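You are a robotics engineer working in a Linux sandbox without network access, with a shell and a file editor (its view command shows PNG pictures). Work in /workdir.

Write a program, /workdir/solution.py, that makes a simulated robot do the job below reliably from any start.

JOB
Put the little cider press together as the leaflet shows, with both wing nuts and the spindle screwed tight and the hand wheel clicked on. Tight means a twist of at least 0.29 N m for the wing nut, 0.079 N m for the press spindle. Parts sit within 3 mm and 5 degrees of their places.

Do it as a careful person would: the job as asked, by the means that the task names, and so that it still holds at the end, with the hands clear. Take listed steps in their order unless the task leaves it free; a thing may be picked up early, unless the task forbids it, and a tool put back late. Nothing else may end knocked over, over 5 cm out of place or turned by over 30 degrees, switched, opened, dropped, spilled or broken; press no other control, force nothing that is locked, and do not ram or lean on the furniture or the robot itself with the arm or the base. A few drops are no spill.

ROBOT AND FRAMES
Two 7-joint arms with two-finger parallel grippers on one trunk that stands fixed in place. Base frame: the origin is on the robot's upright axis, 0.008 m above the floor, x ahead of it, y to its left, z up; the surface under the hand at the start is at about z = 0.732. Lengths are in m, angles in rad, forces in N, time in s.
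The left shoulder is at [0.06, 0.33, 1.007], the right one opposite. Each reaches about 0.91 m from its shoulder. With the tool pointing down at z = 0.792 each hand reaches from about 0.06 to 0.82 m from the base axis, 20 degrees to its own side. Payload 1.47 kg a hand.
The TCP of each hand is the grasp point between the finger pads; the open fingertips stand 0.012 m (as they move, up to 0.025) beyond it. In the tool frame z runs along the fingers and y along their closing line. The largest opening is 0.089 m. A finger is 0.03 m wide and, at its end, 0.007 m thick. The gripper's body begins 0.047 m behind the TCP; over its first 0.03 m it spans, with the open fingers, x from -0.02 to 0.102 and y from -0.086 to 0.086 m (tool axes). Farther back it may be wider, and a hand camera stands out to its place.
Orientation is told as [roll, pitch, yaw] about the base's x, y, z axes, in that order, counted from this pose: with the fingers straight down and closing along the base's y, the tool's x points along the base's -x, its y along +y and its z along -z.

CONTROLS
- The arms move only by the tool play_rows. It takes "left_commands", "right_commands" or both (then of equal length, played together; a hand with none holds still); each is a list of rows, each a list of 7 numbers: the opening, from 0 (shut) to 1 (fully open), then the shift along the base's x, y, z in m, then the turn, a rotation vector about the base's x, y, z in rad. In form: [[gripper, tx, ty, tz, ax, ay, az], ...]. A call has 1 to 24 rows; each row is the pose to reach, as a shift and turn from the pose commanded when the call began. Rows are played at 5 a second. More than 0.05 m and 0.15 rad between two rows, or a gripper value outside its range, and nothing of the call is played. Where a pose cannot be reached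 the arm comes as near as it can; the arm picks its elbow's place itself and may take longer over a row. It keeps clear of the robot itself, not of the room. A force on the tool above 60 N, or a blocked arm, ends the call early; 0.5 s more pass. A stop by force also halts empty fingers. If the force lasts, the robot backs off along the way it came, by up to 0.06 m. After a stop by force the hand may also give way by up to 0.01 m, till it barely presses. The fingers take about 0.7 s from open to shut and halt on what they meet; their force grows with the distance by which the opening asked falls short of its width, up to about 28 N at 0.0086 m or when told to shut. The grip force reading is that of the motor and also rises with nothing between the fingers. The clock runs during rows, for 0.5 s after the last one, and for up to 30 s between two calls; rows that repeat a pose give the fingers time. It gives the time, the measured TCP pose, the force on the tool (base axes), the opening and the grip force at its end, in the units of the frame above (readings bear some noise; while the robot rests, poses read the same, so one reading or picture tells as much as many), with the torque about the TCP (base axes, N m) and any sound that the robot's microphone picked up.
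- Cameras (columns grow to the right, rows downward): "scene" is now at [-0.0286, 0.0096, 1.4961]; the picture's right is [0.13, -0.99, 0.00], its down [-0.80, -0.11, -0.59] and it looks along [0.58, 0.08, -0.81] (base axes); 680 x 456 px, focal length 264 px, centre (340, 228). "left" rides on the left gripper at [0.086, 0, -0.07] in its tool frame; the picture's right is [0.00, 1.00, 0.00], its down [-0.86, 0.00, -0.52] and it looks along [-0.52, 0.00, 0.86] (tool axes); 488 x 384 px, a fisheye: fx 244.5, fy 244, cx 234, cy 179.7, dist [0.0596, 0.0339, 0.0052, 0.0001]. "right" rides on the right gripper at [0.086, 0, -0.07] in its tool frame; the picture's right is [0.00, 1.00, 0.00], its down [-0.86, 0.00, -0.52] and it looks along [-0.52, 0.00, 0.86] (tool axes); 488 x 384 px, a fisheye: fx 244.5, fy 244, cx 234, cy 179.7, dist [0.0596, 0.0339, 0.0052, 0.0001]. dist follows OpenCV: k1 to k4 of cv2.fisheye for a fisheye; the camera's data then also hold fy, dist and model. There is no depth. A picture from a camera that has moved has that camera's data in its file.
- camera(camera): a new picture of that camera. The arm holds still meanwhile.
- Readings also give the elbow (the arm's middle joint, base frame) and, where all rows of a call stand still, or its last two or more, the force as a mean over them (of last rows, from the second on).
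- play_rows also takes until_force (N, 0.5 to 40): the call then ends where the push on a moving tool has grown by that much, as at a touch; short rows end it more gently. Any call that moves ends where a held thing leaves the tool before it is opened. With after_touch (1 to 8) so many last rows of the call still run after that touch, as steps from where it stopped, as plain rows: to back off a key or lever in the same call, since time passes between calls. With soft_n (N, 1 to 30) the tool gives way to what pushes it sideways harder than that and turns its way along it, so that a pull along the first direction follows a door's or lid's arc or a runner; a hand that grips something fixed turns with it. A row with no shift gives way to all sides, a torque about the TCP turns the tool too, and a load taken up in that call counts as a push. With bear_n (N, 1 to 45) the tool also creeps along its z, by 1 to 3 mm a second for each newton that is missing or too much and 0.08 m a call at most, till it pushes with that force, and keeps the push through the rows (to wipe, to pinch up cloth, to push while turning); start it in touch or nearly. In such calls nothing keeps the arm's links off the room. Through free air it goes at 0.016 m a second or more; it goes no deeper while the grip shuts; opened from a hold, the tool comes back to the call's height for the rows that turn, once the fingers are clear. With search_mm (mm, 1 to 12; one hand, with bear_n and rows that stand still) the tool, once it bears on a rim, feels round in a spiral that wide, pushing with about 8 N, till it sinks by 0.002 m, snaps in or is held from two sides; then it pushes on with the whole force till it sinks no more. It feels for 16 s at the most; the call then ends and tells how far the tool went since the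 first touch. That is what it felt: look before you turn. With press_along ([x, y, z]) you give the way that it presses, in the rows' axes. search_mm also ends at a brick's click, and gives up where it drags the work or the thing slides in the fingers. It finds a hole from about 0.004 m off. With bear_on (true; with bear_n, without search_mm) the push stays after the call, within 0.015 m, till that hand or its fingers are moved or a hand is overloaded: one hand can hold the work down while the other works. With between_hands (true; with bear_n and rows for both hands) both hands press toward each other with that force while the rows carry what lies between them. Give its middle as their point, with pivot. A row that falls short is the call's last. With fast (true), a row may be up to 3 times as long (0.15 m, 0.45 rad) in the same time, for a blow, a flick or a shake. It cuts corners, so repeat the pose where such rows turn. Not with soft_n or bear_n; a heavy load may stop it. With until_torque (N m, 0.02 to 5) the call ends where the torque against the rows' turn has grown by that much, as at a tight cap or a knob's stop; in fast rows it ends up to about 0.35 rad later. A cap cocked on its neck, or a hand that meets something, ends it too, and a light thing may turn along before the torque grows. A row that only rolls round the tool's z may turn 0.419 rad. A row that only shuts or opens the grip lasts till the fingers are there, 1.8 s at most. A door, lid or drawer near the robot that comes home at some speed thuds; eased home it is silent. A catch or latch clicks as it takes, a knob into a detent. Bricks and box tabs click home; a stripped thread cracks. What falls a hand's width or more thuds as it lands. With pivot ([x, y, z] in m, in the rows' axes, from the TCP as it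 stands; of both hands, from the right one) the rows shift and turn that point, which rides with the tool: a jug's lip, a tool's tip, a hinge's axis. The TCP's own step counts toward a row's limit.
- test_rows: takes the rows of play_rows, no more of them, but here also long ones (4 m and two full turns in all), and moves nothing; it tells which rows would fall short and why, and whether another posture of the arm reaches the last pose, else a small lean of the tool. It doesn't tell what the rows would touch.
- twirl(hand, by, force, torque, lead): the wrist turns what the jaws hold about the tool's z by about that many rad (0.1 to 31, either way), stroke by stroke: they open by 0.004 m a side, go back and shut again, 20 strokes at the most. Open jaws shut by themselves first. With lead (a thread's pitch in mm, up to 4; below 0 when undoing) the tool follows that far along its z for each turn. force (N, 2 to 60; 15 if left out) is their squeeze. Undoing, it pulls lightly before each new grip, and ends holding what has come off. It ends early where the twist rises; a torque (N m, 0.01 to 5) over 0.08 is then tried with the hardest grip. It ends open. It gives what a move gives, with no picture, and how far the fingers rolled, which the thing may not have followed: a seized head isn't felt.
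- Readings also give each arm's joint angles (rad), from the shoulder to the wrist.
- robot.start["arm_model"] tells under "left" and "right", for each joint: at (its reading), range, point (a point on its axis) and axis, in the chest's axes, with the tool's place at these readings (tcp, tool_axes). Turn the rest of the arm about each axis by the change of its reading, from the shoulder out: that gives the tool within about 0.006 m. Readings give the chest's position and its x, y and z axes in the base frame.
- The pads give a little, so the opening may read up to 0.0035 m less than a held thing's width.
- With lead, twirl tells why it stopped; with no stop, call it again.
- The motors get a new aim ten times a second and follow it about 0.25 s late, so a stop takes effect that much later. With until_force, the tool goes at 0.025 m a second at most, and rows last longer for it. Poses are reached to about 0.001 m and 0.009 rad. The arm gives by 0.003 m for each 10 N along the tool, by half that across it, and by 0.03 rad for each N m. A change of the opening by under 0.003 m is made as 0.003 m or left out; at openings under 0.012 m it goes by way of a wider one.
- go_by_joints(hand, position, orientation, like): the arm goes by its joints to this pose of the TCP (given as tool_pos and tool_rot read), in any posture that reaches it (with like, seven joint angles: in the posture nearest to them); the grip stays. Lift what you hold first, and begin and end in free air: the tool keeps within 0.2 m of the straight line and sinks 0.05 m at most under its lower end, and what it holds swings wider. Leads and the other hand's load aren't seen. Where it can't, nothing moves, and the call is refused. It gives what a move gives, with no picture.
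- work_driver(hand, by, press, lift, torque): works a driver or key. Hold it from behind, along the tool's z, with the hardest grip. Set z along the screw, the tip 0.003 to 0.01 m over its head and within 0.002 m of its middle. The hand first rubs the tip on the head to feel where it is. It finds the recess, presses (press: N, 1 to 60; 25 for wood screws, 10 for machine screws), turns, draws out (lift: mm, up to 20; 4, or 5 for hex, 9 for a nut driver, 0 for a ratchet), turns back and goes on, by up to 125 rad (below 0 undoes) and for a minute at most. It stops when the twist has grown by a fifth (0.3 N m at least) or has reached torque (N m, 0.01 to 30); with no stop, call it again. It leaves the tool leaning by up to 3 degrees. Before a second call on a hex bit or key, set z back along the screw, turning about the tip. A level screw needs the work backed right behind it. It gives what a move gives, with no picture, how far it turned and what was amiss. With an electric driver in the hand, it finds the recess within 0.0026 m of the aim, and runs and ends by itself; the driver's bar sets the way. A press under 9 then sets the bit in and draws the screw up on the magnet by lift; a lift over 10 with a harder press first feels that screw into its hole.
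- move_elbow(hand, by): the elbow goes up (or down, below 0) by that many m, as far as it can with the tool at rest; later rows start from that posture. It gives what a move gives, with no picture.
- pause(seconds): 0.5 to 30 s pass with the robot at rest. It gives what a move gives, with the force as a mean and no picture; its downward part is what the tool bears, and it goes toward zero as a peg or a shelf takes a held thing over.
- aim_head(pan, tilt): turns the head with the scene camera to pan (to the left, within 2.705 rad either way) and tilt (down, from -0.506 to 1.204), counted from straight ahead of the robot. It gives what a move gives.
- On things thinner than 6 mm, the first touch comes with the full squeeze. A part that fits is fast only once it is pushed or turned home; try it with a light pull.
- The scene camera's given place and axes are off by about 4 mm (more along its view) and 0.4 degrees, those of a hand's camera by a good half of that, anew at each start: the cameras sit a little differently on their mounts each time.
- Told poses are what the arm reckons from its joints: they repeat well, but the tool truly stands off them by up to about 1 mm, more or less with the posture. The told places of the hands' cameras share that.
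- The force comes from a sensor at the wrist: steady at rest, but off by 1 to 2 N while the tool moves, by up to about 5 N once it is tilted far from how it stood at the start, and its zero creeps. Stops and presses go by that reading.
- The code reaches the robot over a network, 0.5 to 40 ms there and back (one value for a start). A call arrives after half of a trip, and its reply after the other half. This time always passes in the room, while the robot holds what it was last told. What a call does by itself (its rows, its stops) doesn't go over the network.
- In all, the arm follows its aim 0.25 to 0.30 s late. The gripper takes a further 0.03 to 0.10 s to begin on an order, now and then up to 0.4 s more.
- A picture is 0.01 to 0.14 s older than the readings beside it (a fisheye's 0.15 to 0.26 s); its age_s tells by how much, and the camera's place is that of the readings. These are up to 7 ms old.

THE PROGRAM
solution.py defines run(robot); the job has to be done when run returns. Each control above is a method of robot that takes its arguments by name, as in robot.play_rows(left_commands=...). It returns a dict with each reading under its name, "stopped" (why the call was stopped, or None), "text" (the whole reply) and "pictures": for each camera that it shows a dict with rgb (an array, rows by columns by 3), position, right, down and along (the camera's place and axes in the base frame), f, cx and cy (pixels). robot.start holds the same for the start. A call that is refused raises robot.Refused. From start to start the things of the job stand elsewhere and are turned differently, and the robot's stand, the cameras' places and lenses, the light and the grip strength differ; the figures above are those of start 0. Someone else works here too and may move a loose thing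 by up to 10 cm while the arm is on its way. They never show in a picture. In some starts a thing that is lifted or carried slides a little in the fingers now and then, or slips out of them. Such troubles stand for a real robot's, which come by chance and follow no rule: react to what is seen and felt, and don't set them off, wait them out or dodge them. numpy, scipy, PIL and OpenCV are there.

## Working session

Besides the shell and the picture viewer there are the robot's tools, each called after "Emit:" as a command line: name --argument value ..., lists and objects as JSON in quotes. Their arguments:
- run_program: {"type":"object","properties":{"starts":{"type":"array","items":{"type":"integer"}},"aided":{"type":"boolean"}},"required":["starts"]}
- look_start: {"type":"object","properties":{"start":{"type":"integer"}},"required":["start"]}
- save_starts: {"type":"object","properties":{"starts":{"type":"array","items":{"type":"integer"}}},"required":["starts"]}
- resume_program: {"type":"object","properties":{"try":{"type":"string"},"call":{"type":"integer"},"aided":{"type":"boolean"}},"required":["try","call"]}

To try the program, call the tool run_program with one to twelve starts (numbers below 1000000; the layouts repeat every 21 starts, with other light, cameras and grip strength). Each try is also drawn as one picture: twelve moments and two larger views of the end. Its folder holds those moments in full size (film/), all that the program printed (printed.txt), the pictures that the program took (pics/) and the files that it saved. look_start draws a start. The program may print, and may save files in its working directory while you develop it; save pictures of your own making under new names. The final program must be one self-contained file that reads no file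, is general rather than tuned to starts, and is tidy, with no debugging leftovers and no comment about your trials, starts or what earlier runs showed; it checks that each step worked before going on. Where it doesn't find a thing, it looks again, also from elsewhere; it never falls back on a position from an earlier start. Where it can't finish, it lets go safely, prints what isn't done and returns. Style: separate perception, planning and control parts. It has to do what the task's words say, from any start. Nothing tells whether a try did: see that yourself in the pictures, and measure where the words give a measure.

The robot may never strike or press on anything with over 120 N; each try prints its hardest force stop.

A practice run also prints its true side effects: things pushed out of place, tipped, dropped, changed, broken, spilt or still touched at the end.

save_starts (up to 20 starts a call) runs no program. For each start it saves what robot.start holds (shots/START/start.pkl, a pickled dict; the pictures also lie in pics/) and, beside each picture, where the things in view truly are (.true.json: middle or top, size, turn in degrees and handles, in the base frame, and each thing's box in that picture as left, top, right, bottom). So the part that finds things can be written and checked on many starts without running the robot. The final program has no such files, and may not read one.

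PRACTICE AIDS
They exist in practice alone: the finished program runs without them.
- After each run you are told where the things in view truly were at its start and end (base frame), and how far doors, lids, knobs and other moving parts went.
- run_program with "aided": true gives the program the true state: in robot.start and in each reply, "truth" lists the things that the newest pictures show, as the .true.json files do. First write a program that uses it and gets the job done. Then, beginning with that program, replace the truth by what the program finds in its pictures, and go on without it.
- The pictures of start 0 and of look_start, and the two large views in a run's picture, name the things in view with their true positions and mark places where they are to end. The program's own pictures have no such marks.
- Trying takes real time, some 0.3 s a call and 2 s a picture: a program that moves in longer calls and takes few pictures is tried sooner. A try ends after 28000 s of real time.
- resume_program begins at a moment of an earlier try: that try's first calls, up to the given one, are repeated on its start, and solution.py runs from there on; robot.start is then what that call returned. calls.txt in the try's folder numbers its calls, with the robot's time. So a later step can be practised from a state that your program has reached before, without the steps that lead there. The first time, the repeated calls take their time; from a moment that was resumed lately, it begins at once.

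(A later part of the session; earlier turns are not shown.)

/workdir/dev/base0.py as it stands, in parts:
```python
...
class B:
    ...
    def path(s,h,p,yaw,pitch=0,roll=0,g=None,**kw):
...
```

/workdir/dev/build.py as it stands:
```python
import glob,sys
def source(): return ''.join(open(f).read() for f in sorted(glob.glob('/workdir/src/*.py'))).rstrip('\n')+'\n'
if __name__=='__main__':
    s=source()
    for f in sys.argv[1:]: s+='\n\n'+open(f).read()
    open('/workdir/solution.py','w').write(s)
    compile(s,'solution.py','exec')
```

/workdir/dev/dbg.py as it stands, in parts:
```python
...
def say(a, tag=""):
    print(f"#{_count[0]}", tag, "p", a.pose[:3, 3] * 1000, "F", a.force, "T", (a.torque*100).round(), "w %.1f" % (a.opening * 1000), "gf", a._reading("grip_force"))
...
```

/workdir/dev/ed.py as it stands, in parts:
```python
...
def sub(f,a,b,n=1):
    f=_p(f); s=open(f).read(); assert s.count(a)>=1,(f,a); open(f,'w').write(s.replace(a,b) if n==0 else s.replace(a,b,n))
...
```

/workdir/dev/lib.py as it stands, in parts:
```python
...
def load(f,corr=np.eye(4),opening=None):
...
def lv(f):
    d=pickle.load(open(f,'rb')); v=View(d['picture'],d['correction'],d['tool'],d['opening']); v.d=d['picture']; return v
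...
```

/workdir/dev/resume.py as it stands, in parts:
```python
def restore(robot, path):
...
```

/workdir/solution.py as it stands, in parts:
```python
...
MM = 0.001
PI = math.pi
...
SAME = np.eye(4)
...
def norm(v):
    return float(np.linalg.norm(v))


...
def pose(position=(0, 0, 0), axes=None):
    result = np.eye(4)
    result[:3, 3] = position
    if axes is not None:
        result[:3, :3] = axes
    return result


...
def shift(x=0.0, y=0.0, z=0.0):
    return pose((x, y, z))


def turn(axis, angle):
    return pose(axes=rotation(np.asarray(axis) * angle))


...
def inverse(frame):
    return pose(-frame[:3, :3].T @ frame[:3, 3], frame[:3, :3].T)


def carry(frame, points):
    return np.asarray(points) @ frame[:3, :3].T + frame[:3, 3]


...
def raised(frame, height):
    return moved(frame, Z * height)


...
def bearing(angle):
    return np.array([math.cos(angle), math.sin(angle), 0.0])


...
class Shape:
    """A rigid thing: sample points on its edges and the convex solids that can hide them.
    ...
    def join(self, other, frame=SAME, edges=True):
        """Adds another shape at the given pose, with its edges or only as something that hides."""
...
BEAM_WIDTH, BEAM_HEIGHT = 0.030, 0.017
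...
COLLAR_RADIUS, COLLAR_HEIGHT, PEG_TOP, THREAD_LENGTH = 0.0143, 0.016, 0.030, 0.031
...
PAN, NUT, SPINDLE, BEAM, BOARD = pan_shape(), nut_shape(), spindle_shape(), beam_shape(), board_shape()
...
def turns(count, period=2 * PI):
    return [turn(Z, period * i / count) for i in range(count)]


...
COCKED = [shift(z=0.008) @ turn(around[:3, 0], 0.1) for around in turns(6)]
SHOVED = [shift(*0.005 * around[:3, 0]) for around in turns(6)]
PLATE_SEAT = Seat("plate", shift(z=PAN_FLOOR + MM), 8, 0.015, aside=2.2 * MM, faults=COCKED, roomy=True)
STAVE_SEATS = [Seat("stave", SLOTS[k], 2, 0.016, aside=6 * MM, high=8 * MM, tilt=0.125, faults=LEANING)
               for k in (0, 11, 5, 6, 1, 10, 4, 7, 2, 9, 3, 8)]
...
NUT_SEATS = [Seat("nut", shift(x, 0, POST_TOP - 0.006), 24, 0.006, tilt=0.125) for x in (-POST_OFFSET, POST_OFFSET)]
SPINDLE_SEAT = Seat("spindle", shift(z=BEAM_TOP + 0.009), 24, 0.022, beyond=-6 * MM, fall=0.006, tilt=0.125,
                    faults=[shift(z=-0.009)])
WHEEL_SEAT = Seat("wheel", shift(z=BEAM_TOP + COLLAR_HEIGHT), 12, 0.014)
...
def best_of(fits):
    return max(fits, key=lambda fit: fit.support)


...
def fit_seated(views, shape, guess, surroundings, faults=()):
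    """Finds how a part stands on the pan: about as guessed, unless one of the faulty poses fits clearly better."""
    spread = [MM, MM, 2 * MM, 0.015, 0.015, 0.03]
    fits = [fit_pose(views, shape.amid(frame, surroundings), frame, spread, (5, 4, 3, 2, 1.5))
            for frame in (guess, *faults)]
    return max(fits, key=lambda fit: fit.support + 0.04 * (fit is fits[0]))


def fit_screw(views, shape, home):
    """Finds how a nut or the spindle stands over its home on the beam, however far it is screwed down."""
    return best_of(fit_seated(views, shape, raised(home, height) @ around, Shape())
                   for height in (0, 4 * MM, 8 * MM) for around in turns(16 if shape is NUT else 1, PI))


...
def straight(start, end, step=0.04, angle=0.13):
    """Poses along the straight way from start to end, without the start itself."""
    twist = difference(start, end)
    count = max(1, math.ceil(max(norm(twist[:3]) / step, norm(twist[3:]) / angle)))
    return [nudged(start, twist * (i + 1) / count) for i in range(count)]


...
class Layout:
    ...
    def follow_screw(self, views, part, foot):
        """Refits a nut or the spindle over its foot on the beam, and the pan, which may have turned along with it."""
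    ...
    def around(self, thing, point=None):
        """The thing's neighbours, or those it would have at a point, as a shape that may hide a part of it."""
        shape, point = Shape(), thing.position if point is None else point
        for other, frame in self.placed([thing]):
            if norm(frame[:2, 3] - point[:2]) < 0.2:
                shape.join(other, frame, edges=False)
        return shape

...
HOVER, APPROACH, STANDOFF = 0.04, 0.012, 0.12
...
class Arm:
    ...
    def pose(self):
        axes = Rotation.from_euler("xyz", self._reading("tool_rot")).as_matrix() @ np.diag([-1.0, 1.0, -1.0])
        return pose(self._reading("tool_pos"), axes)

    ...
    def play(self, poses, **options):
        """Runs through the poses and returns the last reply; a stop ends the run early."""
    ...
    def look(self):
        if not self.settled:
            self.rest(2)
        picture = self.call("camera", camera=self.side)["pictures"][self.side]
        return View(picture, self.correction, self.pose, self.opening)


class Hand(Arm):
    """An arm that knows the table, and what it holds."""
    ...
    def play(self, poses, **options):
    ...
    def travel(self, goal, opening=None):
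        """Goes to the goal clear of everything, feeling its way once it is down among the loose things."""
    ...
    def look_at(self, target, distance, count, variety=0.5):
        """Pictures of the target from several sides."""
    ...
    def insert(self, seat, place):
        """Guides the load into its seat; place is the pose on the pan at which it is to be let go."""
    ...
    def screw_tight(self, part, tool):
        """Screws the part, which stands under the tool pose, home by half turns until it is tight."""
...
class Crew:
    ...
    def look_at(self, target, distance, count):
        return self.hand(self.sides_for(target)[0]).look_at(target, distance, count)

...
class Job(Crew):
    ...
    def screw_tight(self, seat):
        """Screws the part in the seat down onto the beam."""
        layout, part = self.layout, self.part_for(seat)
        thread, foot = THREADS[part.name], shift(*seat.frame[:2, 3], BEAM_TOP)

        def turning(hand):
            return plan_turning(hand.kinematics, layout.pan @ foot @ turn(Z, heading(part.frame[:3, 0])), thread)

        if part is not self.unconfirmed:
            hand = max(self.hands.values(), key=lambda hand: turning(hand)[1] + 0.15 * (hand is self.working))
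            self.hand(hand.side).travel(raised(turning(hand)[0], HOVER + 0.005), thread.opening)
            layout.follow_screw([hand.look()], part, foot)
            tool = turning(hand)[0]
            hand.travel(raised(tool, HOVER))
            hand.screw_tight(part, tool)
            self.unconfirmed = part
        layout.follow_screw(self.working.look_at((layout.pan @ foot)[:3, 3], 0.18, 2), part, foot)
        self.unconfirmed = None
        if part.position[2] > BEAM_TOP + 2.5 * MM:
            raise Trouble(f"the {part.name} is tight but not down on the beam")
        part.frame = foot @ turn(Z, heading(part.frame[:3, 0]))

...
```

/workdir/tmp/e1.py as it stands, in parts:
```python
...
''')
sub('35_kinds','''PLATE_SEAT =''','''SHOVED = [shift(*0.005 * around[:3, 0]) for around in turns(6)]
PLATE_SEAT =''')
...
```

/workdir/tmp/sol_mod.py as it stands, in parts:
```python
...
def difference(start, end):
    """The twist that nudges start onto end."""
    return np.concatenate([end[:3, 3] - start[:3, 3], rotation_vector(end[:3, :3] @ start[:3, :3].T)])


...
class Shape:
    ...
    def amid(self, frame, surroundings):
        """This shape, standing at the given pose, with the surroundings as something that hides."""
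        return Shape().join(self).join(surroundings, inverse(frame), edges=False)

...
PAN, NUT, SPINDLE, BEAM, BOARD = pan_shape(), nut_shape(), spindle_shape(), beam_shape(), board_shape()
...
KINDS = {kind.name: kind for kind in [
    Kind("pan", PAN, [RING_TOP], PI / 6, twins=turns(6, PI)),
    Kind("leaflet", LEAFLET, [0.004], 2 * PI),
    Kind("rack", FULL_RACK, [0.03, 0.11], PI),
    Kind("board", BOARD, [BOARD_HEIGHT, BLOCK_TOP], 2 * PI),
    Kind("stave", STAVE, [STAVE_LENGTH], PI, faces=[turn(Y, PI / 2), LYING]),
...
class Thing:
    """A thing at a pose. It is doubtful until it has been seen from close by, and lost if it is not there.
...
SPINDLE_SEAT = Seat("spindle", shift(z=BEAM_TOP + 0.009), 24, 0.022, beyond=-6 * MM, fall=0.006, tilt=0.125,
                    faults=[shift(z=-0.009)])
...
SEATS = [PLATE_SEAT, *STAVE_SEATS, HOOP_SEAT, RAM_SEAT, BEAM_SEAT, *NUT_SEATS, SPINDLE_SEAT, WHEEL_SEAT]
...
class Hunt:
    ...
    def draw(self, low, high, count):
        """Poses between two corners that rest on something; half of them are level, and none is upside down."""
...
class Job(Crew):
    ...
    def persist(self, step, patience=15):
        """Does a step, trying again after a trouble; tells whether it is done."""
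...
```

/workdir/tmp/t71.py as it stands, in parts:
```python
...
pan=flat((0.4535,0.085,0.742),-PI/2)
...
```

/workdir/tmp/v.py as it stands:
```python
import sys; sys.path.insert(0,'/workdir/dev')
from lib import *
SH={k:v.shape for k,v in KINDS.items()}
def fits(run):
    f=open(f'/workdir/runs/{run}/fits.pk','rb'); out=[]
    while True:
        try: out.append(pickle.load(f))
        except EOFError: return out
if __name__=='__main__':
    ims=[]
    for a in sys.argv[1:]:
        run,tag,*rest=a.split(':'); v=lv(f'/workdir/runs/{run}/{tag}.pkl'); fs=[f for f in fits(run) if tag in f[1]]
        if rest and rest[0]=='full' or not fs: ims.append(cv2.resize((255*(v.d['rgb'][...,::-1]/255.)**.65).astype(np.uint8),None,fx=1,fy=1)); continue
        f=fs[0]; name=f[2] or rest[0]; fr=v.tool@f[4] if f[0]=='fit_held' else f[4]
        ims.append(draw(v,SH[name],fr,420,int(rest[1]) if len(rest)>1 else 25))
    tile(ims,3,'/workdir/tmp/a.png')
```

View /workdir/tmp/a.png

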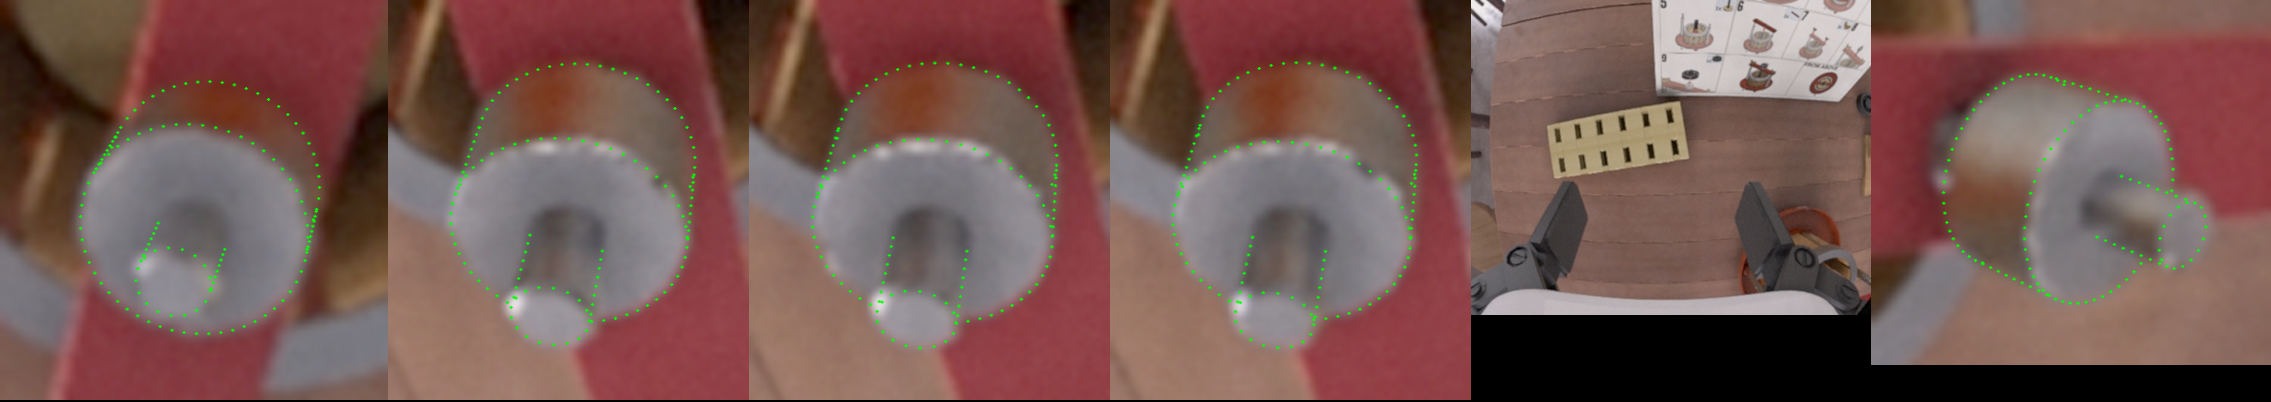

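```bash
cd /workdir && grep -n "THREAD_LENGTH" src/*.py | head -3; cat dev/ed.py; python3 - <<'EOF'
import sys; sys.path.insert(0,'dev')
from ed import *
sub('35_kinds','''SHOVED = [shift(*0.005 * around[:3, 0]) for around in turns(6)]
''','''SHOVED = [shift(*0.005 * around[:3, 0]) for around in turns(6)]
ASLANT = [shift(z=-THREAD_LENGTH) @ turn(around[:3, 0], 0.12) @ shift(z=THREAD_LENGTH) for around in turns(8)]
''')
sub('35_kinds','''beyond=-6 * MM, fall=0.006, tilt=0.125,
                    faults=[shift(z=-0.009)])''','''beyond=-6 * MM, fall=0.006, tilt=0.18,
                    faults=[shift(z=-0.009), *ASLANT])''')
sub('50_search','''    return best_of(fit_seated(views, shape, raised(home, height) @ around, Shape())
                   for height in (0, 4 * MM, 8 * MM) for around in turns(16 if shape is NUT else 1, PI))
''','''    beam = Shape().join(BEAM, raised(home, -BEAM_HEIGHT))
    ways = turns(16, PI) if shape is NUT else [SAME, *ASLANT]
    return best_of(fit_seated(views, shape, raised(home, height) @ way, beam)
                   for height in (0, 4 * MM, 8 * MM) for way in ways)
''')
sub('80_job','''            layout.follow_screw([hand.look()], part, foot)
            tool = turning(hand)[0]
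            hand.travel(raised(tool, HOVER))
            hand.screw_tight(part, tool)
            self.unconfirmed = part
        layout.follow_screw(self.working.look_at((layout.pan @ foot)[:3, 3], 0.18, 2), part, foot)
''','''            try:
                layout.follow_screw([hand.look()], part, foot)
            except Surprise:
                look_around()
            tool = turning(hand)[0]
            hand.travel(raised(tool, HOVER), thread.opening)
            hand.screw_tight(part, tool)
            self.unconfirmed = part
        look_around()
''')
sub('80_job','''        if part is not self.unconfirmed:
            hand = max(''','''        def look_around():
            layout.follow_screw(self.working.look_at((layout.pan @ foot)[:3, 3], 0.18, 2), part, foot)

        if part is not self.unconfirmed:
            hand = max(''')
EOF
cat > tmp/x.py <<'EOF'
SKIP = ("plate", "stave", "hoop", "ram", "nut", "wheel")
_rel = Hand.release
def _lean_release(self):
    if self.load.name == "spindle" and not _state.get("leaned"):
        _state["leaned"] = True
        F = self.pose @ self.load.frame
        if norm(F[:2, 3] - self.layout.pan[:2, 3]) < 0.01:
            a = np.random.default_rng(int(self.layout.table * 1e6)).uniform(0, 2 * PI)
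            piv = pose(carry(F, -Z * THREAD_LENGTH))
            goal = piv @ turn(bearing(a), 0.17) @ inverse(piv) @ self.pose
            self.play(straight(self.pose, goal, 0.002, 0.03) + [goal] * 2)
            say(self, "LEANED")
    return _rel(self)
Hand.release = _lean_release
EOF
python3 dev/build.py dev/dbg.py tmp/x.py && cd tmp && python3 t71.py
```

```text
src/30_models.py:90:    return shape.cylinder(0.0047, -THREAD_LENGTH, 0, top=False)
src/30_models.py:124:COLLAR_RADIUS, COLLAR_HEIGHT, PEG_TOP, THREAD_LENGTH = 0.0143, 0.016, 0.030, 0.031
def _p(f): return f if '.' in f else '/workdir/src/%s.py' % f
def sub(f,a,b,n=1):
    f=_p(f); s=open(f).read(); assert s.count(a)>=1,(f,a); open(f,'w').write(s.replace(a,b) if n==0 else s.replace(a,b,n))
def cut(f,start,end,new=''):
    f=_p(f); s=open(f).read(); a=s.index(start); b=s.index(end,a+1) if end else len(s); open(f,'w').write(s[:a]+new+s[b:])
corr [ 0.41  1.57  7.77 -0.99  6.08 -1.6 ] pan [452.97  84.77 741.73] -90.1916311511127 0.6066506407054206
pan [452.86  84.6  742.31] -90.44112898614574 0.4622674057235982
0.5563196319990252 130 [-3.05 -0.1   8.89]
0.1611454714589764 132 [-0.21  0.59 -1.1 ]
0.18725448987169624 131 [ 0.11 -0.31  5.87]
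0.1990091284834185 131 [0.65 0.08 7.07]
```

```bash
cd /workdir && python3 - <<'EOF'
import sys; sys.path.insert(0,'dev')
from ed import *
sub('35_kinds','''fall=0.006, tilt=0.18,
                    faults=[''','''fall=0.006, aside=5.5 * MM,
                    tilt=0.18, faults=[''')
EOF
python3 dev/build.py dev/dbg.py tmp/x.py
```

```text
(no output)
```

Emit:
run_program --starts '[184,185,187,188,190,192]' --aided true

```text
start 184: the program ran to its end; ended at 555 s after 235 calls; force stops 0; side effects: none; picture: runs/052_start184/film.png
truly, at the start (base frame, m): press pan middle [0.568, 0.155, 0.848], turned -88.0 degrees; oak stave middle [0.663, 0.545, 0.802], turned -81.0 degrees; oak stave middle [0.718, 0.553, 0.802], turned -81.0 degrees; oak stave middle [0.669, 0.503, 0.802], turned -81.0 degrees; oak stave middle [0.725, 0.512, 0.802], turned -81.0 degrees; oak stave middle [0.676, 0.462, 0.802], turned -81.0 degrees; oak stave middle [0.731, 0.471, 0.802], turned -81.0 degrees; oak stave middle [0.683, 0.42, 0.802], turned -81.0 degrees; oak stave middle [0.738, 0.429, 0.802], turned -81.0 degrees; oak stave middle [0.689, 0.379, 0.802], turned -81.0 degrees; oak stave middle [0.745, 0.388, 0.802], turned -81.0 degrees; oak stave middle [0.696, 0.337, 0.802], turned -81.0 degrees; oak stave middle [0.751, 0.346, 0.802], turned -81.0 degrees; drain plate middle [0.539, 0.604, 0.752], turned -154.0 degrees; basket hoop middle [0.471, 0.426, 0.752], turned 101.0 degrees; press ram middle [0.625, -0.041, 0.801], turned -88.0 degrees
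truly, at the end (base frame, m): press pan middle [0.443, 0.085, 0.848], turned -90.0 degrees; oak stave middle [0.663, 0.545, 0.802], turned -81.0 degrees; oak stave middle [0.718, 0.553, 0.802], turned -81.0 degrees; oak stave middle [0.669, 0.503, 0.802], turned -81.0 degrees; oak stave middle [0.725, 0.512, 0.802], turned -81.0 degrees; oak stave middle [0.676, 0.462, 0.802], turned -81.0 degrees; oak stave middle [0.731, 0.471, 0.802], turned -81.0 degrees; oak stave middle [0.683, 0.42, 0.802], turned -81.0 degrees; oak stave middle [0.738, 0.429, 0.802], turned -81.0 degrees; oak stave middle [0.689, 0.379, 0.802], turned -81.0 degrees; oak stave middle [0.745, 0.388, 0.802], turned -81.0 degrees; oak stave middle [0.696, 0.337, 0.802], turned -81.0 degrees; oak stave middle [0.751, 0.346, 0.802], turned -81.0 degrees; drain plate middle [0.539, 0.604, 0.752], turned -154.0 degrees; basket hoop middle [0.471, 0.426, 0.752], turned 101.0 degrees; press ram middle [0.625, -0.041, 0.801], turned -88.0 degrees
 0.   0.  -0.9]
   fit_screw  v0230l v0232l sup 0.49 n 221 at [454.1  85.2 938.8] d [ 0.3  0.7 -0.6] [ 0.1 -0.3 -0. ]
The cider press is put together.
FINAL [] 0 plate [-519.    84.5   10. ] 0 hoop [-341.    16.5   10. ] 0 ram [126.  170.5  59. ] 0
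..........................................................................................................................................................................................................................................................................................................................................................................................................................................................................................................................................................................................................................................................................................................................................................................................................................................................................................................................................................................................................................................................................................................................................................................................................................................................................................................................................................................................................................................................................................................................................................................................................................................................................................................................................................................................................................................................................................................................................................................................................................................................................................................................................................................................................................................................................................................................................

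start 185: the program ran to its end; ended at 521 s after 234 calls; force stops 0; side effects: none; picture: runs/052_start185/film.png
truly, at the start (base frame, m): press pan middle [0.626, 0.012, 0.853], turned -90.0 degrees; oak stave middle [0.709, 0.439, 0.807], turned -93.0 degrees; oak stave middle [0.765, 0.435, 0.807], turned -93.0 degrees; oak stave middle [0.707, 0.397, 0.807], turned -93.0 degrees; oak stave middle [0.763, 0.393, 0.807], turned -93.0 degrees; oak stave middle [0.704, 0.355, 0.807], turned -93.0 degrees; oak stave middle [0.76, 0.351, 0.807], turned -93.0 degrees; oak stave middle [0.702, 0.313, 0.807], turned -93.0 degrees; oak stave middle [0.758, 0.31, 0.807], turned -93.0 degrees; oak stave middle [0.699, 0.271, 0.807], turned -93.0 degrees; oak stave middle [0.755, 0.268, 0.807], turned -93.0 degrees; oak stave middle [0.697, 0.229, 0.807], turned -93.0 degrees; oak stave middle [0.753, 0.226, 0.807], turned -93.0 degrees; drain plate middle [0.508, 0.428, 0.757], turned 150.0 degrees; basket hoop middle [0.532, 0.246, 0.758], turned -93.0 degrees; press ram middle [0.616, -0.191, 0.806], turned 95.0 degrees
truly, at the end (base frame, m): press pan middle [0.495, 0.017, 0.853], turned -90.0 degrees; oak stave middle [0.709, 0.439, 0.807], turned -93.0 degrees; oak stave middle [0.765, 0.435, 0.807], turned -93.0 degrees; oak stave middle [0.707, 0.397, 0.807], turned -93.0 degrees; oak stave middle [0.763, 0.393, 0.807], turned -93.0 degrees; oak stave middle [0.704, 0.355, 0.807], turned -93.0 degrees; oak stave middle [0.76, 0.351, 0.807], turned -93.0 degrees; oak stave middle [0.702, 0.313, 0.807], turned -93.0 degrees; oak stave middle [0.758, 0.31, 0.807], turned -93.0 degrees; oak stave middle [0.699, 0.271, 0.807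], turned -93.0 degrees; oak stave middle [0.755, 0.268, 0.807], turned -93.0 degrees; oak stave middle [0.697, 0.229, 0.807], turned -93.0 degrees; oak stave middle [0.753, 0.226, 0.807], turned -93.0 degrees; drain plate middle [0.508, 0.428, 0.757], turned 150.0 degrees; basket hoop middle [0.532, 0.246, 0.758], turned -93.0 degrees; press ram middle [0.616, -0.191, 0.806], turned 95.0 degrees
 0.   0.  -0.5]
   fit_screw  v0230r v0232r sup 0.58 n 236 at [506.3  17.8 946. ] d [-0.1  0.  -0.3] [ 0.5  0.2 -0. ]
The cider press is put together.
FINAL [] 0 plate [-411.     1.5   10. ] 0 hoop [-229.    25.5   11. ] 0 ram [208.  109.5  59. ] 0
.......................................................................................................................................................................................................................................................................................................................................................................................................................................................................................................................................................................................................................................................................................................................................................................................................................................................................................................................................................................................................................................................................................................................................................................................................................................................................................................................................................................................................................................................................................................................................................................................................................................................................................................................................................................................................................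...................................................................................................................................................................................................................................................................................................................................................................................................................................................................................................................

start 187: the program ran to its end; ended at 529 s after 225 calls; force stops 0; side effects: none; picture: runs/052_start187/film.png
truly, at the start (base frame, m): press pan middle [0.611, 0.021, 0.845], turned -90.0 degrees; oak stave middle [0.712, 0.437, 0.799], turned -95.0 degrees; oak stave middle [0.768, 0.432, 0.799], turned -95.0 degrees; oak stave middle [0.709, 0.396, 0.799], turned -95.0 degrees; oak stave middle [0.764, 0.39, 0.799], turned -95.0 degrees; oak stave middle [0.705, 0.354, 0.799], turned -95.0 degrees; oak stave middle [0.76, 0.349, 0.799], turned -95.0 degrees; oak stave middle [0.701, 0.312, 0.799], turned -95.0 degrees; oak stave middle [0.756, 0.307, 0.799], turned -95.0 degrees; oak stave middle [0.697, 0.27, 0.799], turned -95.0 degrees; oak stave middle [0.753, 0.265, 0.799], turned -95.0 degrees; oak stave middle [0.693, 0.228, 0.799], turned -95.0 degrees; oak stave middle [0.749, 0.223, 0.799], turned -95.0 degrees; drain plate middle [0.463, 0.441, 0.749], turned -169.0 degrees; basket hoop middle [0.478, 0.25, 0.75], turned -86.0 degrees; press ram middle [0.604, -0.195, 0.798], turned -94.0 degrees
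truly, at the end (base frame, m): press pan middle [0.505, 0.018, 0.845], turned -91.0 degrees; oak stave middle [0.712, 0.437, 0.799], turned -95.0 degrees; oak stave middle [0.768, 0.432, 0.799], turned -95.0 degrees; oak stave middle [0.709, 0.396, 0.799], turned -95.0 degrees; oak stave middle [0.764, 0.39, 0.799], turned -95.0 degrees; oak stave middle [0.705, 0.354, 0.799], turned -95.0 degrees; oak stave middle [0.76, 0.349, 0.799], turned -95.0 degrees; oak stave middle [0.701, 0.312, 0.799], turned -95.0 degrees; oak stave middle [0.756, 0.307, 0.799], turned -95.0 degrees; oak stave middle [0.697, 0.27, 0.799], turned -95.0 degrees; oak stave middle [0.753, 0.265, 0.799], turned -95.0 degrees; oak stave middle [0.693, 0.228, 0.799], turned -95.0 degrees; oak stave middle [0.749, 0.223, 0.799], turned -95.0 degrees; drain plate middle [0.463, 0.441, 0.749], turned -169.0 degrees; basket hoop middle [0.478, 0.25, 0.75], turned -86.0 degrees; press ram middle [0.604, -0.195, 0.798], turned -94.0 degrees
] [ 0.   0.  -0.3]
   fit_screw  v0221r v0223r sup 0.61 n 234 at [516.4  16.6 937.3] d [ 0.  -0.6 -0.7] [0.2 0.2 0. ]
The cider press is put together.
FINAL [] 0 plate [-422.2  -60.9   10. ] 0 hoop [-231.5  -42.5   11. ] 0 ram [211.2  91.2  59. ] 0
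..........................................................................................................................................................................................................................................................................................................................................................................................................................................................................................................................................................................................................................................................................................................................................................................................................................................................................................................................................................................................................................................................................................................................................................................................................................................................................................................................................................................................................................................................................................................................................................................................................................................................................................................................................................................................................................................................................................................................................................................................................................................................................................................................................................................................................................................................................................................................................

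start 188: the program ran to its end; ended at 469 s after 203 calls; force stops 0; side effects: none; picture: runs/052_start188/film.png
truly, at the start (base frame, m): press pan middle [0.605, 0.03, 0.839], turned -92.0 degrees; oak stave middle [0.689, 0.452, 0.793], turned -91.0 degrees; oak stave middle [0.745, 0.451, 0.793], turned -91.0 degrees; oak stave middle [0.689, 0.41, 0.793], turned -91.0 degrees; oak stave middle [0.745, 0.409, 0.793], turned -91.0 degrees; oak stave middle [0.688, 0.368, 0.793], turned -91.0 degrees; oak stave middle [0.744, 0.367, 0.793], turned -91.0 degrees; oak stave middle [0.688, 0.326, 0.793], turned -91.0 degrees; oak stave middle [0.744, 0.325, 0.793], turned -91.0 degrees; oak stave middle [0.687, 0.284, 0.793], turned -91.0 degrees; oak stave middle [0.743, 0.283, 0.793], turned -91.0 degrees; oak stave middle [0.686, 0.242, 0.793], turned -91.0 degrees; oak stave middle [0.742, 0.241, 0.793], turned -91.0 degrees; drain plate middle [0.529, 0.518, 0.743], turned 40.0 degrees; basket hoop middle [0.524, 0.273, 0.743], turned -81.0 degrees; press ram middle [0.629, -0.184, 0.792], turned -76.0 degrees
truly, at the end (base frame, m): press pan middle [0.498, 0.011, 0.839], turned -90.0 degrees; oak stave middle [0.689, 0.452, 0.793], turned -91.0 degrees; oak stave middle [0.745, 0.451, 0.793], turned -91.0 degrees; oak stave middle [0.689, 0.41, 0.793], turned -91.0 degrees; oak stave middle [0.745, 0.409, 0.793], turned -91.0 degrees; oak stave middle [0.688, 0.368, 0.793], turned -91.0 degrees; oak stave middle [0.744, 0.367, 0.793], turned -91.0 degrees; oak stave middle [0.688, 0.326, 0.793], turned -91.0 degrees; oak stave middle [0.744, 0.325, 0.793], turned -91.0 degrees; oak stave middle [0.687, 0.284, 0.793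], turned -91.0 degrees; oak stave middle [0.743, 0.283, 0.793], turned -91.0 degrees; oak stave middle [0.686, 0.242, 0.793], turned -91.0 degrees; oak stave middle [0.742, 0.241, 0.793], turned -91.0 degrees; drain plate middle [0.529, 0.518, 0.743], turned 40.0 degrees; basket hoop middle [0.524, 0.273, 0.743], turned -81.0 degrees; press ram middle [0.629, -0.184, 0.792], turned -76.0 degrees
 0.   0.  -0.2]
   fit_screw  v0199r v0201r sup 0.62 n 236 at [509.   11.  930.6] d [-0.1  0.2 -0.2] [ 0.1  0.4 -0.1]
The cider press is put together.
FINAL [] 0 plate [-507.    19.5   10. ] 0 hoop [-262.    14.5   10. ] 0 ram [195.  119.5  59. ] 0
.......................................................................................................................................................................................................................................................................................................................................................................................................................................................................................................................................................................................................................................................................................................................................................................................................................................................................................................................................................................................................................................................................................................................................................................................................................................................................................................................................................................................................................................................................................................................................................................................................................................................................................................................................................................................................................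...................................................................................................................................................................................................................................................................................................................................................................................................................................................................................................................

start 190: the program ran to its end; ended at 477 s after 207 calls; force stops 0; side effects: none; picture: runs/052_start190/film.png
truly, at the start (base frame, m): press pan middle [0.608, 0.007, 0.842], turned -87.0 degrees; oak stave middle [0.661, 0.412, 0.796], turned -82.0 degrees; oak stave middle [0.716, 0.42, 0.796], turned -82.0 degrees; oak stave middle [0.667, 0.371, 0.796], turned -82.0 degrees; oak stave middle [0.722, 0.379, 0.796], turned -82.0 degrees; oak stave middle [0.673, 0.329, 0.796], turned -82.0 degrees; oak stave middle [0.728, 0.337, 0.796], turned -82.0 degrees; oak stave middle [0.679, 0.288, 0.796], turned -82.0 degrees; oak stave middle [0.734, 0.296, 0.796], turned -82.0 degrees; oak stave middle [0.685, 0.246, 0.796], turned -82.0 degrees; oak stave middle [0.74, 0.254, 0.796], turned -82.0 degrees; oak stave middle [0.691, 0.204, 0.796], turned -82.0 degrees; oak stave middle [0.746, 0.212, 0.796], turned -82.0 degrees; drain plate middle [0.493, 0.432, 0.746], turned 124.0 degrees; basket hoop middle [0.541, 0.261, 0.746], turned -85.0 degrees; press ram middle [0.635, -0.191, 0.795], turned -93.0 degrees
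truly, at the end (base frame, m): press pan middle [0.494, 0.001, 0.842], turned -86.0 degrees; oak stave middle [0.661, 0.412, 0.796], turned -82.0 degrees; oak stave middle [0.716, 0.42, 0.796], turned -82.0 degrees; oak stave middle [0.667, 0.371, 0.796], turned -82.0 degrees; oak stave middle [0.722, 0.379, 0.796], turned -82.0 degrees; oak stave middle [0.673, 0.329, 0.796], turned -82.0 degrees; oak stave middle [0.728, 0.337, 0.796], turned -82.0 degrees; oak stave middle [0.679, 0.288, 0.796], turned -82.0 degrees; oak stave middle [0.734, 0.296, 0.796], turned -82.0 degrees; oak stave middle [0.685, 0.246, 0.796], turned -82.0 degrees; oak stave middle [0.74, 0.254, 0.796], turned -82.0 degrees; oak stave middle [0.691, 0.204, 0.796], turned -82.0 degrees; oak stave middle [0.746, 0.212, 0.796], turned -82.0 degrees; drain plate middle [0.493, 0.432, 0.746], turned 124.0 degrees; basket hoop middle [0.541, 0.261, 0.746], turned -85.0 degrees; press ram middle [0.635, -0.191, 0.795], turned -93.0 degrees
] [ 0.   0.  -0.4]
   fit_screw  v0203r v0205r sup 0.63 n 239 at [505.5   0.6 935.2] d [ 0.2 -0.7  0.6] [0.4 0.8 0.6]
The cider press is put together.
FINAL [] 0 plate [-430.    17.6   10. ] 0 hoop [-256.1   53.5   10. ] 0 ram [201.4 115.8  59. ] 0
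..........................................................................................................................................................................................................................................................................................................................................................................................................................................................................................................................................................................................................................................................................................................................................................................................................................................................................................................................................................................................................................................................................................................................................................................................................................................................................................................................................................................................................................................................................................................................................................................................................................................................................................................................................................................................................................................................................................................................................................................................................................................................................................................................................................................................................................................................................................................................................

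start 192: the program ran to its end; ended at 471 s after 197 calls; force stops 0; side effects: none; picture: runs/052_start192/film.png
truly, at the start (base frame, m): press pan middle [0.632, -0.021, 0.851], turned -85.0 degrees; oak stave middle [0.661, 0.362, 0.805], turned -83.0 degrees; oak stave middle [0.716, 0.369, 0.805], turned -83.0 degrees; oak stave middle [0.666, 0.32, 0.805], turned -83.0 degrees; oak stave middle [0.721, 0.327, 0.805], turned -83.0 degrees; oak stave middle [0.671, 0.278, 0.805], turned -83.0 degrees; oak stave middle [0.727, 0.286, 0.805], turned -83.0 degrees; oak stave middle [0.676, 0.237, 0.805], turned -83.0 degrees; oak stave middle [0.732, 0.244, 0.805], turned -83.0 degrees; oak stave middle [0.682, 0.195, 0.805], turned -83.0 degrees; oak stave middle [0.737, 0.202, 0.805], turned -83.0 degrees; oak stave middle [0.687, 0.153, 0.805], turned -83.0 degrees; oak stave middle [0.743, 0.161, 0.805], turned -83.0 degrees; drain plate middle [0.501, 0.4, 0.755], turned 27.0 degrees; basket hoop middle [0.536, 0.203, 0.755], turned -90.0 degrees; press ram middle [0.728, -0.227, 0.804], turned -91.0 degrees
truly, at the end (base frame, m): press pan middle [0.517, -0.006, 0.851], turned -83.0 degrees; oak stave middle [0.661, 0.362, 0.805], turned -83.0 degrees; oak stave middle [0.716, 0.369, 0.805], turned -83.0 degrees; oak stave middle [0.666, 0.32, 0.805], turned -83.0 degrees; oak stave middle [0.721, 0.327, 0.805], turned -83.0 degrees; oak stave middle [0.671, 0.278, 0.805], turned -83.0 degrees; oak stave middle [0.727, 0.286, 0.805], turned -83.0 degrees; oak stave middle [0.676, 0.237, 0.805], turned -83.0 degrees; oak stave middle [0.732, 0.244, 0.805], turned -83.0 degrees; oak stave middle [0.682, 0.195, 0.805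], turned -83.0 degrees; oak stave middle [0.737, 0.202, 0.805], turned -83.0 degrees; oak stave middle [0.687, 0.153, 0.805], turned -83.0 degrees; oak stave middle [0.743, 0.161, 0.805], turned -83.0 degrees; drain plate middle [0.501, 0.4, 0.755], turned 27.0 degrees; basket hoop middle [0.536, 0.203, 0.755], turned -90.0 degrees; press ram middle [0.728, -0.227, 0.804], turned -91.0 degrees
 0.   0.  -0.1]
   fit_screw  v0193r v0195r sup 0.64 n 230 at [528.8  -5.1 942. ] d [-0.2  0.3 -1.1] [ 0.5 -0.5 -0. ]
The cider press is put together.
FINAL [] 0 plate [-404.9   22.1   10. ] 0 hoop [-205.1   32.8   10. ] 0 ram [245.1 171.   59. ] 0
.........................................................................................................................................................................................................................................................................................................................................................................................................................................................................................................................................................................................................................................................................................................................................................................................................................................................................................................................................................................................................................................................................................................................................................................................................................................................................................................................................................................................................................................................................................................................................................................................................................................................................................................................................................................................................................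.................................................................................................................................................................................................................................................................................................................................................................................................................................................................................................................
```

```bash
cd /workdir && for d in runs/052_*; do echo $d; sed -n '/LEANED/,$p' $d/printed.txt | grep "LEANED\|fit_seated\|fit_screw\|twists\|Trouble" | cut -c1-170; done
```

```text
runs/052_start184
runs/052_start185
#151 LEANED p [521.2   8.  970.4] F [ 0.3 -0.9  1. ] T [6. 4. 3.] w 28.4 gf 27.9
   fit_seated  v0158r v0160r sup 0.62 n 255 at [506.8  18.  955.8] d [ 0. -0.  1.] [-0.2  0.3 -0. ]
   fit_screw  v0162r sup 0.58 n 131 at [507.1  17.8 955.4] d [0.6 0.  8.6] [-0.2 -0.1 -0. ]
   twists  S0 S-1 S-2 S-2 S-1 S-2 S-1 S1 S2 S-1 S2 S-11 9 8 12 13 12 14 14 14 13 25 36 23 tilt 0.3
   fit_screw  v0230r v0232r sup 0.58 n 236 at [506.3  17.8 946. ] d [-0.1  0.  -0.3] [ 0.5  0.2 -0. ]
runs/052_start187
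#151 LEANED p [523.6  14.3 966.1] F [-0.2 -0.6 -1. ] T [ 2.  1. -5.] w 28.4 gf 28.0
   fit_seated  v0158r v0160r sup 0.60 n 232 at [515.9  17.8 946. ] d [-0.2  0.3 -1.2] [ 0.1  0.  -0. ]
   fit_screw  v0162r sup 0.57 n 132 at [516.7  17.8 945.7] d [0.5 0.7 8.8] [-0.1  0.1 -0. ]
   twists  S-1 S-1 S1 S0 S0 S1 S-1 S0 S1 S1 S2 S6 12 58 tilt 0.0
   fit_screw  v0221r v0223r sup 0.61 n 234 at [516.4  16.6 937.3] d [ 0.  -0.6 -0.7] [0.2 0.2 0. ]
runs/052_start188
#125 LEANED p [496.6 -17.2 951.3] F [ 0.7  1.3 -1.6] T [ 6. -2.  3.] w 28.7 gf 28.3
   fit_seated  v0130r v0132r sup 0.68 n 264 at [507.3  10.8 939.6] d [-1.2 -0.3  0.2] [ 1.7  5.1 -0. ]
   fit_screw  v0135r sup 0.59 n 131 at [508.7  10.1 939.7] d [ 0.  -0.6  8.4] [-0.1  0.1 -0. ]
   twists  S1 S-1 S-2 S-2 S-1 S-2 S-1 S-2 S-2 S-2 S-1 S-8 7 8 8 9 8 8 10 13 40 33 34 tilt 0.2
   fit_screw  v0199r v0201r sup 0.62 n 236 at [509.   11.  930.6] d [-0.1  0.2 -0.2] [ 0.1  0.4 -0.1]
runs/052_start190
#126 LEANED p [494.3   2.2 959. ] F [ 1.5 -0.3  1.4] T [-22.  18.  -3.] w 28.8 gf 28.8
   fit_seated  v0133r v0135r sup 0.61 n 248 at [504.6   1.7 944.2] d [-0.3  0.1  0.4] [0.  0.1 0. ]
   fit_screw  v0137r sup 0.64 n 131 at [505.2   1.1 944.9] d [0.4 0.  9.2] [-0.3 -0.   0. ]
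   twists  S0 S2 S1 S2 S0 S0 S1 S-1 S0 S0 S-1 S-9 8 7 7 10 24 26 33 36 tilt 0.3
   fit_screw  v0203r v0205r sup 0.63 n 239 at [505.5   0.6 935.2] d [ 0.2 -0.7  0.6] [0.4 0.8 0.6]
runs/052_start192
#120 LEANED p [516.2   7.7 973.4] F [-0.6 -0.2 -1.6] T [ 0. -3.  4.] w 28.9 gf 28.0
   fit_seated  v0128r v0130r sup 0.60 n 241 at [529.7  -4.7 952.5] d [0.3 0.5 1. ] [0.  0.8 0. ]
   fit_screw  v0132r sup 0.59 n 131 at [530.3  -5.4 950.1] d [ 1.  -0.4  6.6] [ 0.2 -0.2  0. ]
   twists  S2 S0 S1 S0 S1 S0 S0 S0 S1 S-1 S0 S-7 14 18 19 23 26 30 32 tilt 0.2
   fit_screw  v0193r v0195r sup 0.64 n 230 at [528.8  -5.1 942. ] d [-0.2  0.3 -1.1] [ 0.5 -0.5 -0. ]
```

```bash
cd /workdir && cat dev/resume.py; grep "== #" runs/052_start184/printed.txt | tail -2; python3 - <<'EOF'
import glob,os
pics=sorted(int(os.path.basename(f).split('_')[0]) for f in glob.glob('/workdir/runs/051_start184/pics/*.png'))
pics=[p for p in pics if p]
cams=[l.split()[0] for l in open('/workdir/runs/051_start184/calls.txt') if 'camera' in l]
print(len(pics),len(cams),[(p,c) for p,c in zip(pics,cams) if 1020<p<1060])
EOF
```

```text
def restore(robot, path):
    s = _pk.load(open('/workdir/' + path, 'rb')); st = int(path.split('start')[1].split('/')[0]) % 21
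    base = _pk.load(open('/workdir/shots/%d/start.pkl' % min(st, 19), 'rb'))
    robot.start = {**base, **s.get('start', {})}; job = Job(robot); L = job.layout
    L.table, L.pan = s['layout'][:2]
    def mk(n, f, *flags):
        t = Thing(KINDS[n], f, RACK if n == 'rack' else None)
        if flags: t.doubtful, t.lost = flags
        return t
    L.mounted = [mk(*t) for t in s['layout'][2]]; L.things = [mk(*t) for t in s['layout'][3]]
    for p in L.mounted: p.seat = min((s for s in SEATS if s.name == p.name), key=lambda s: norm(s.frame[:3, 3] - p.position))
    for side, h in job.hands.items(): h.correction, h.asked = s['hands'][side]
    job.hands['left'].call('pause', seconds=.5)
    return job
def go_on(robot, path, stop=None):
    job = restore(robot, path); steps = list(job.steps()); label = _pk.load(open('/workdir/' + path, 'rb'))['label']
    n = len(job.layout.mounted); i = 0
    while n: n -= steps[i][0].startswith('mounting'); i += 1
    while steps[i][0] != label: i += 1
    for l, s in steps[i:]:
        if stop and stop in l: break
        if not job.persist(s): print('Not done', l); break
    job.persist(job.withdraw); _final(robot)
== #101 mounting the spindle t=254 real=281
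== #163 screwing the spindle tight t=373 real=372
254 254 [(1023, '960'), (1028, '965'), (1030, '967'), (1033, '970'), (1035, '972'), (1037, '974'), (1039, '976'), (1046, '983'), (1048, '985'), (1050, '987'), (1053, '989'), (1059, '995')]
```

```bash
cd /workdir && cp tmp/x.py tmp/x_lean.py && cat > tmp/x.py <<'EOF'
def run(robot):
    job = restore(robot, 'runs/052_start184/state0163.pk'); L = job.layout
    L.things = [t for t in L.things if t.name in ("wheel", "board", "rack", "leaflet")]
    L.mounted = []
    for s in SEATS[:-1]:
        t = Thing(KINDS[s.name], s.frame); t.seat = s; L.mounted.append(t)
    job.working = job.hands["left"]
    print(job.persist(functools.partial(job.screw_tight, SPINDLE_SEAT), 2))
    job.persist(job.withdraw); print("." * 2250)
EOF
python3 dev/build.py dev/dbg.py dev/resume.py tmp/x.py
```

```text
(no output)
```

Emit:
resume_program --try "051_start184" --call 965 --aided true

```text
start 184: the program ran to its end; ended at 2147 s after 70 calls; force stops 0; side effects: none; picture: runs/053_start184/film.png
truly, at the start (base frame, m): press pan middle [0.568, 0.155, 0.848], turned -88.0 degrees; oak stave middle [0.663, 0.545, 0.802], turned -81.0 degrees; oak stave middle [0.718, 0.553, 0.802], turned -81.0 degrees; oak stave middle [0.669, 0.503, 0.802], turned -81.0 degrees; oak stave middle [0.725, 0.512, 0.802], turned -81.0 degrees; oak stave middle [0.676, 0.462, 0.802], turned -81.0 degrees; oak stave middle [0.731, 0.471, 0.802], turned -81.0 degrees; oak stave middle [0.683, 0.42, 0.802], turned -81.0 degrees; oak stave middle [0.738, 0.429, 0.802], turned -81.0 degrees; oak stave middle [0.689, 0.379, 0.802], turned -81.0 degrees; oak stave middle [0.745, 0.388, 0.802], turned -81.0 degrees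; oak stave middle [0.696, 0.337, 0.802], turned -81.0 degrees; oak stave middle [0.751, 0.346, 0.802], turned -81.0 degrees; drain plate middle [0.539, 0.604, 0.752], turned -154.0 degrees; basket hoop middle [0.471, 0.426, 0.752], turned 101.0 degrees; press ram middle [0.625, -0.041, 0.801], turned -88.0 degrees
truly, at the end (base frame, m): press pan middle [0.442, 0.085, 0.848], turned -90.0 degrees; oak stave middle [0.501, 0.131, 0.822], turned -135.0 degrees; oak stave middle [0.517, 0.067, 0.822], turned -16.0 degrees; oak stave middle [0.47, 0.021, 0.822], turned -75.0 degrees; oak stave middle [0.518, 0.101, 0.822], turned -166.0 degrees; oak stave middle [0.471, 0.148, 0.822], turned -105.0 degrees; oak stave middle [0.501, 0.038, 0.822], turned -46.0 degrees; oak stave middle [0.437, 0.149, 0.822], turned -75.0 degrees; oak stave middle [0.408, 0.038, 0.822], turned -135.0 degrees; oak stave middle [0.437, 0.021, 0.822], turned -106.0 degrees; oak stave middle [0.391, 0.102, 0.822], turned 165.0 degrees; oak stave middle [0.408, 0.132, 0.822], turned -46.0 degrees; oak stave middle [0.39, 0.068, 0.822], turned -166.0 degrees; basket hoop middle [0.455, 0.085, 0.864], turned 116.0 degrees; press ram middle [0.453, 0.085, 0.837], turned -88.0 degrees; press crossbar middle [0.453, 0.086, 0.931], turned 90.0 degrees
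6 740.6] d [ 0.3  0.  -0.3] [0.  0.  0.4]
   fit_press  v0066l v0068l sup 0.43 n 2728 at [453.4  84.6 740.5] d [ 0.3  0.  -0.1] [0.  0.  0.4]
   fit_screw  v0066l v0068l sup 0.57 n 256 at [454.2  84.4 939.3] d [ 0.7 -0.1 -0.2] [-4.  -4.4  0. ]
True
.......................................................................................................................................................................................................................................................................................................................................................................................................................................................................................................................................................................................................................................................................................................................................................................................................................................................................................................................................................................................................................................................................................................................................................................................................................................................................................................................................................................................................................................................................................................................................................................................................................................................................................................................................................................................................................................................................................................................................................................................................................................................................................................................................................................................................................................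...................................................................................................
```

```bash
cd /workdir && grep -v "^\.\.\.\." runs/053_start184/printed.txt | cut -c1-200; python3 tmp/v.py 053_start184:v0066l:full 053_start184:v0068l:full; cat > tmp/t73.py <<'EOF'
import sys; sys.path.insert(0,'/workdir/tmp'); sys.path.insert(0,'/workdir/dev')
from v import *
run='053_start184'
F=[f for f in fits(run) if f[0]=='fit_screw'][-1]
vs=[lv(f'/workdir/runs/{run}/{t}.pkl') for t in F[1]]; home=F[3]
beam=Shape().join(BEAM,raised(home,-BEAM_HEIGHT)); ims=[]
fs=[fit_seated(vs,SPINDLE,home@w,beam) for w in [SAME,*ASLANT]]
for f in fs: print('%.2f'%f.support,difference(home,f.frame)*[1000,1000,1000,57,57,57])
for fr in (fs[0].frame,F[4]): ims+=[draw(v,SPINDLE.amid(fr,beam),fr,400) for v in vs]
cv2.imwrite('/workdir/tmp/a.png',np.hstack([cv2.copyMakeBorder(i,0,402-i.shape[0],0,0,0) for i in ims]))
EOF
python3 tmp/t73.py
```

```text
   fit_press  v0003l sup 0.45 n 1263 at [453.2  84.5 740.8] d [-0.6  0.2  0.4] [ 0.   0.  -0.3]
   fit_press  v0003l sup 0.45 n 1263 at [453.2  84.5 740.8] d [-0.6  0.2  0.3] [ 0.   0.  -0.3]
   fit_screw  v0003l sup 0.57 n 130 at [450.4  84.1 949. ] d [-2.8 -0.5  9.2] [ 0.4 -6.5  0. ]
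   #5 lower 4N left 0.3 dxy [ 0.6 -0. ] F [ 0.9 -0.8  0.9]
   twists  S0 S0 S0 S1 S1 S1 S1 S0 S-1 S1 S1 S-8 7 7 7 9 42 38 37 tilt 0.2
   fit_press  v0066l v0068l sup 0.42 n 2728 at [453.5  84.6 740.6] d [ 0.3  0.  -0.3] [0.  0.  0.4]
   fit_press  v0066l v0068l sup 0.43 n 2728 at [453.4  84.6 740.5] d [ 0.3  0.  -0.1] [0.  0.  0.4]
   fit_screw  v0066l v0068l sup 0.57 n 256 at [454.2  84.4 939.3] d [ 0.7 -0.1 -0.2] [-4.  -4.4  0. ]
True
0.49 [-0.27  0.81 -0.87  0.05 -0.39  0.  ]
0.14 [ 2.62  0.86 -1.07 -0.09  6.73  0.01]
0.25 [ 2.34  0.43 -1.95 -4.46  5.03 -0.02]
0.16 [-0.25  4.05 -0.31 -6.84 -0.04  0.01]
0.57 [ 0.74 -0.15 -0.23 -3.98 -4.38  0.02]
0.16 [-2.76 -0.57 -1.01 -0.05 -6.77 -0.  ]
0.14 [-1.14 -1.27  0.63  4.49 -4.67 -0.  ]
0.12 [ 0.09 -4.03  1.9   6.93 -0.04  0.  ]
0.14 [ 0.82 -2.43  0.63  5.01  4.79 -0.01]
```

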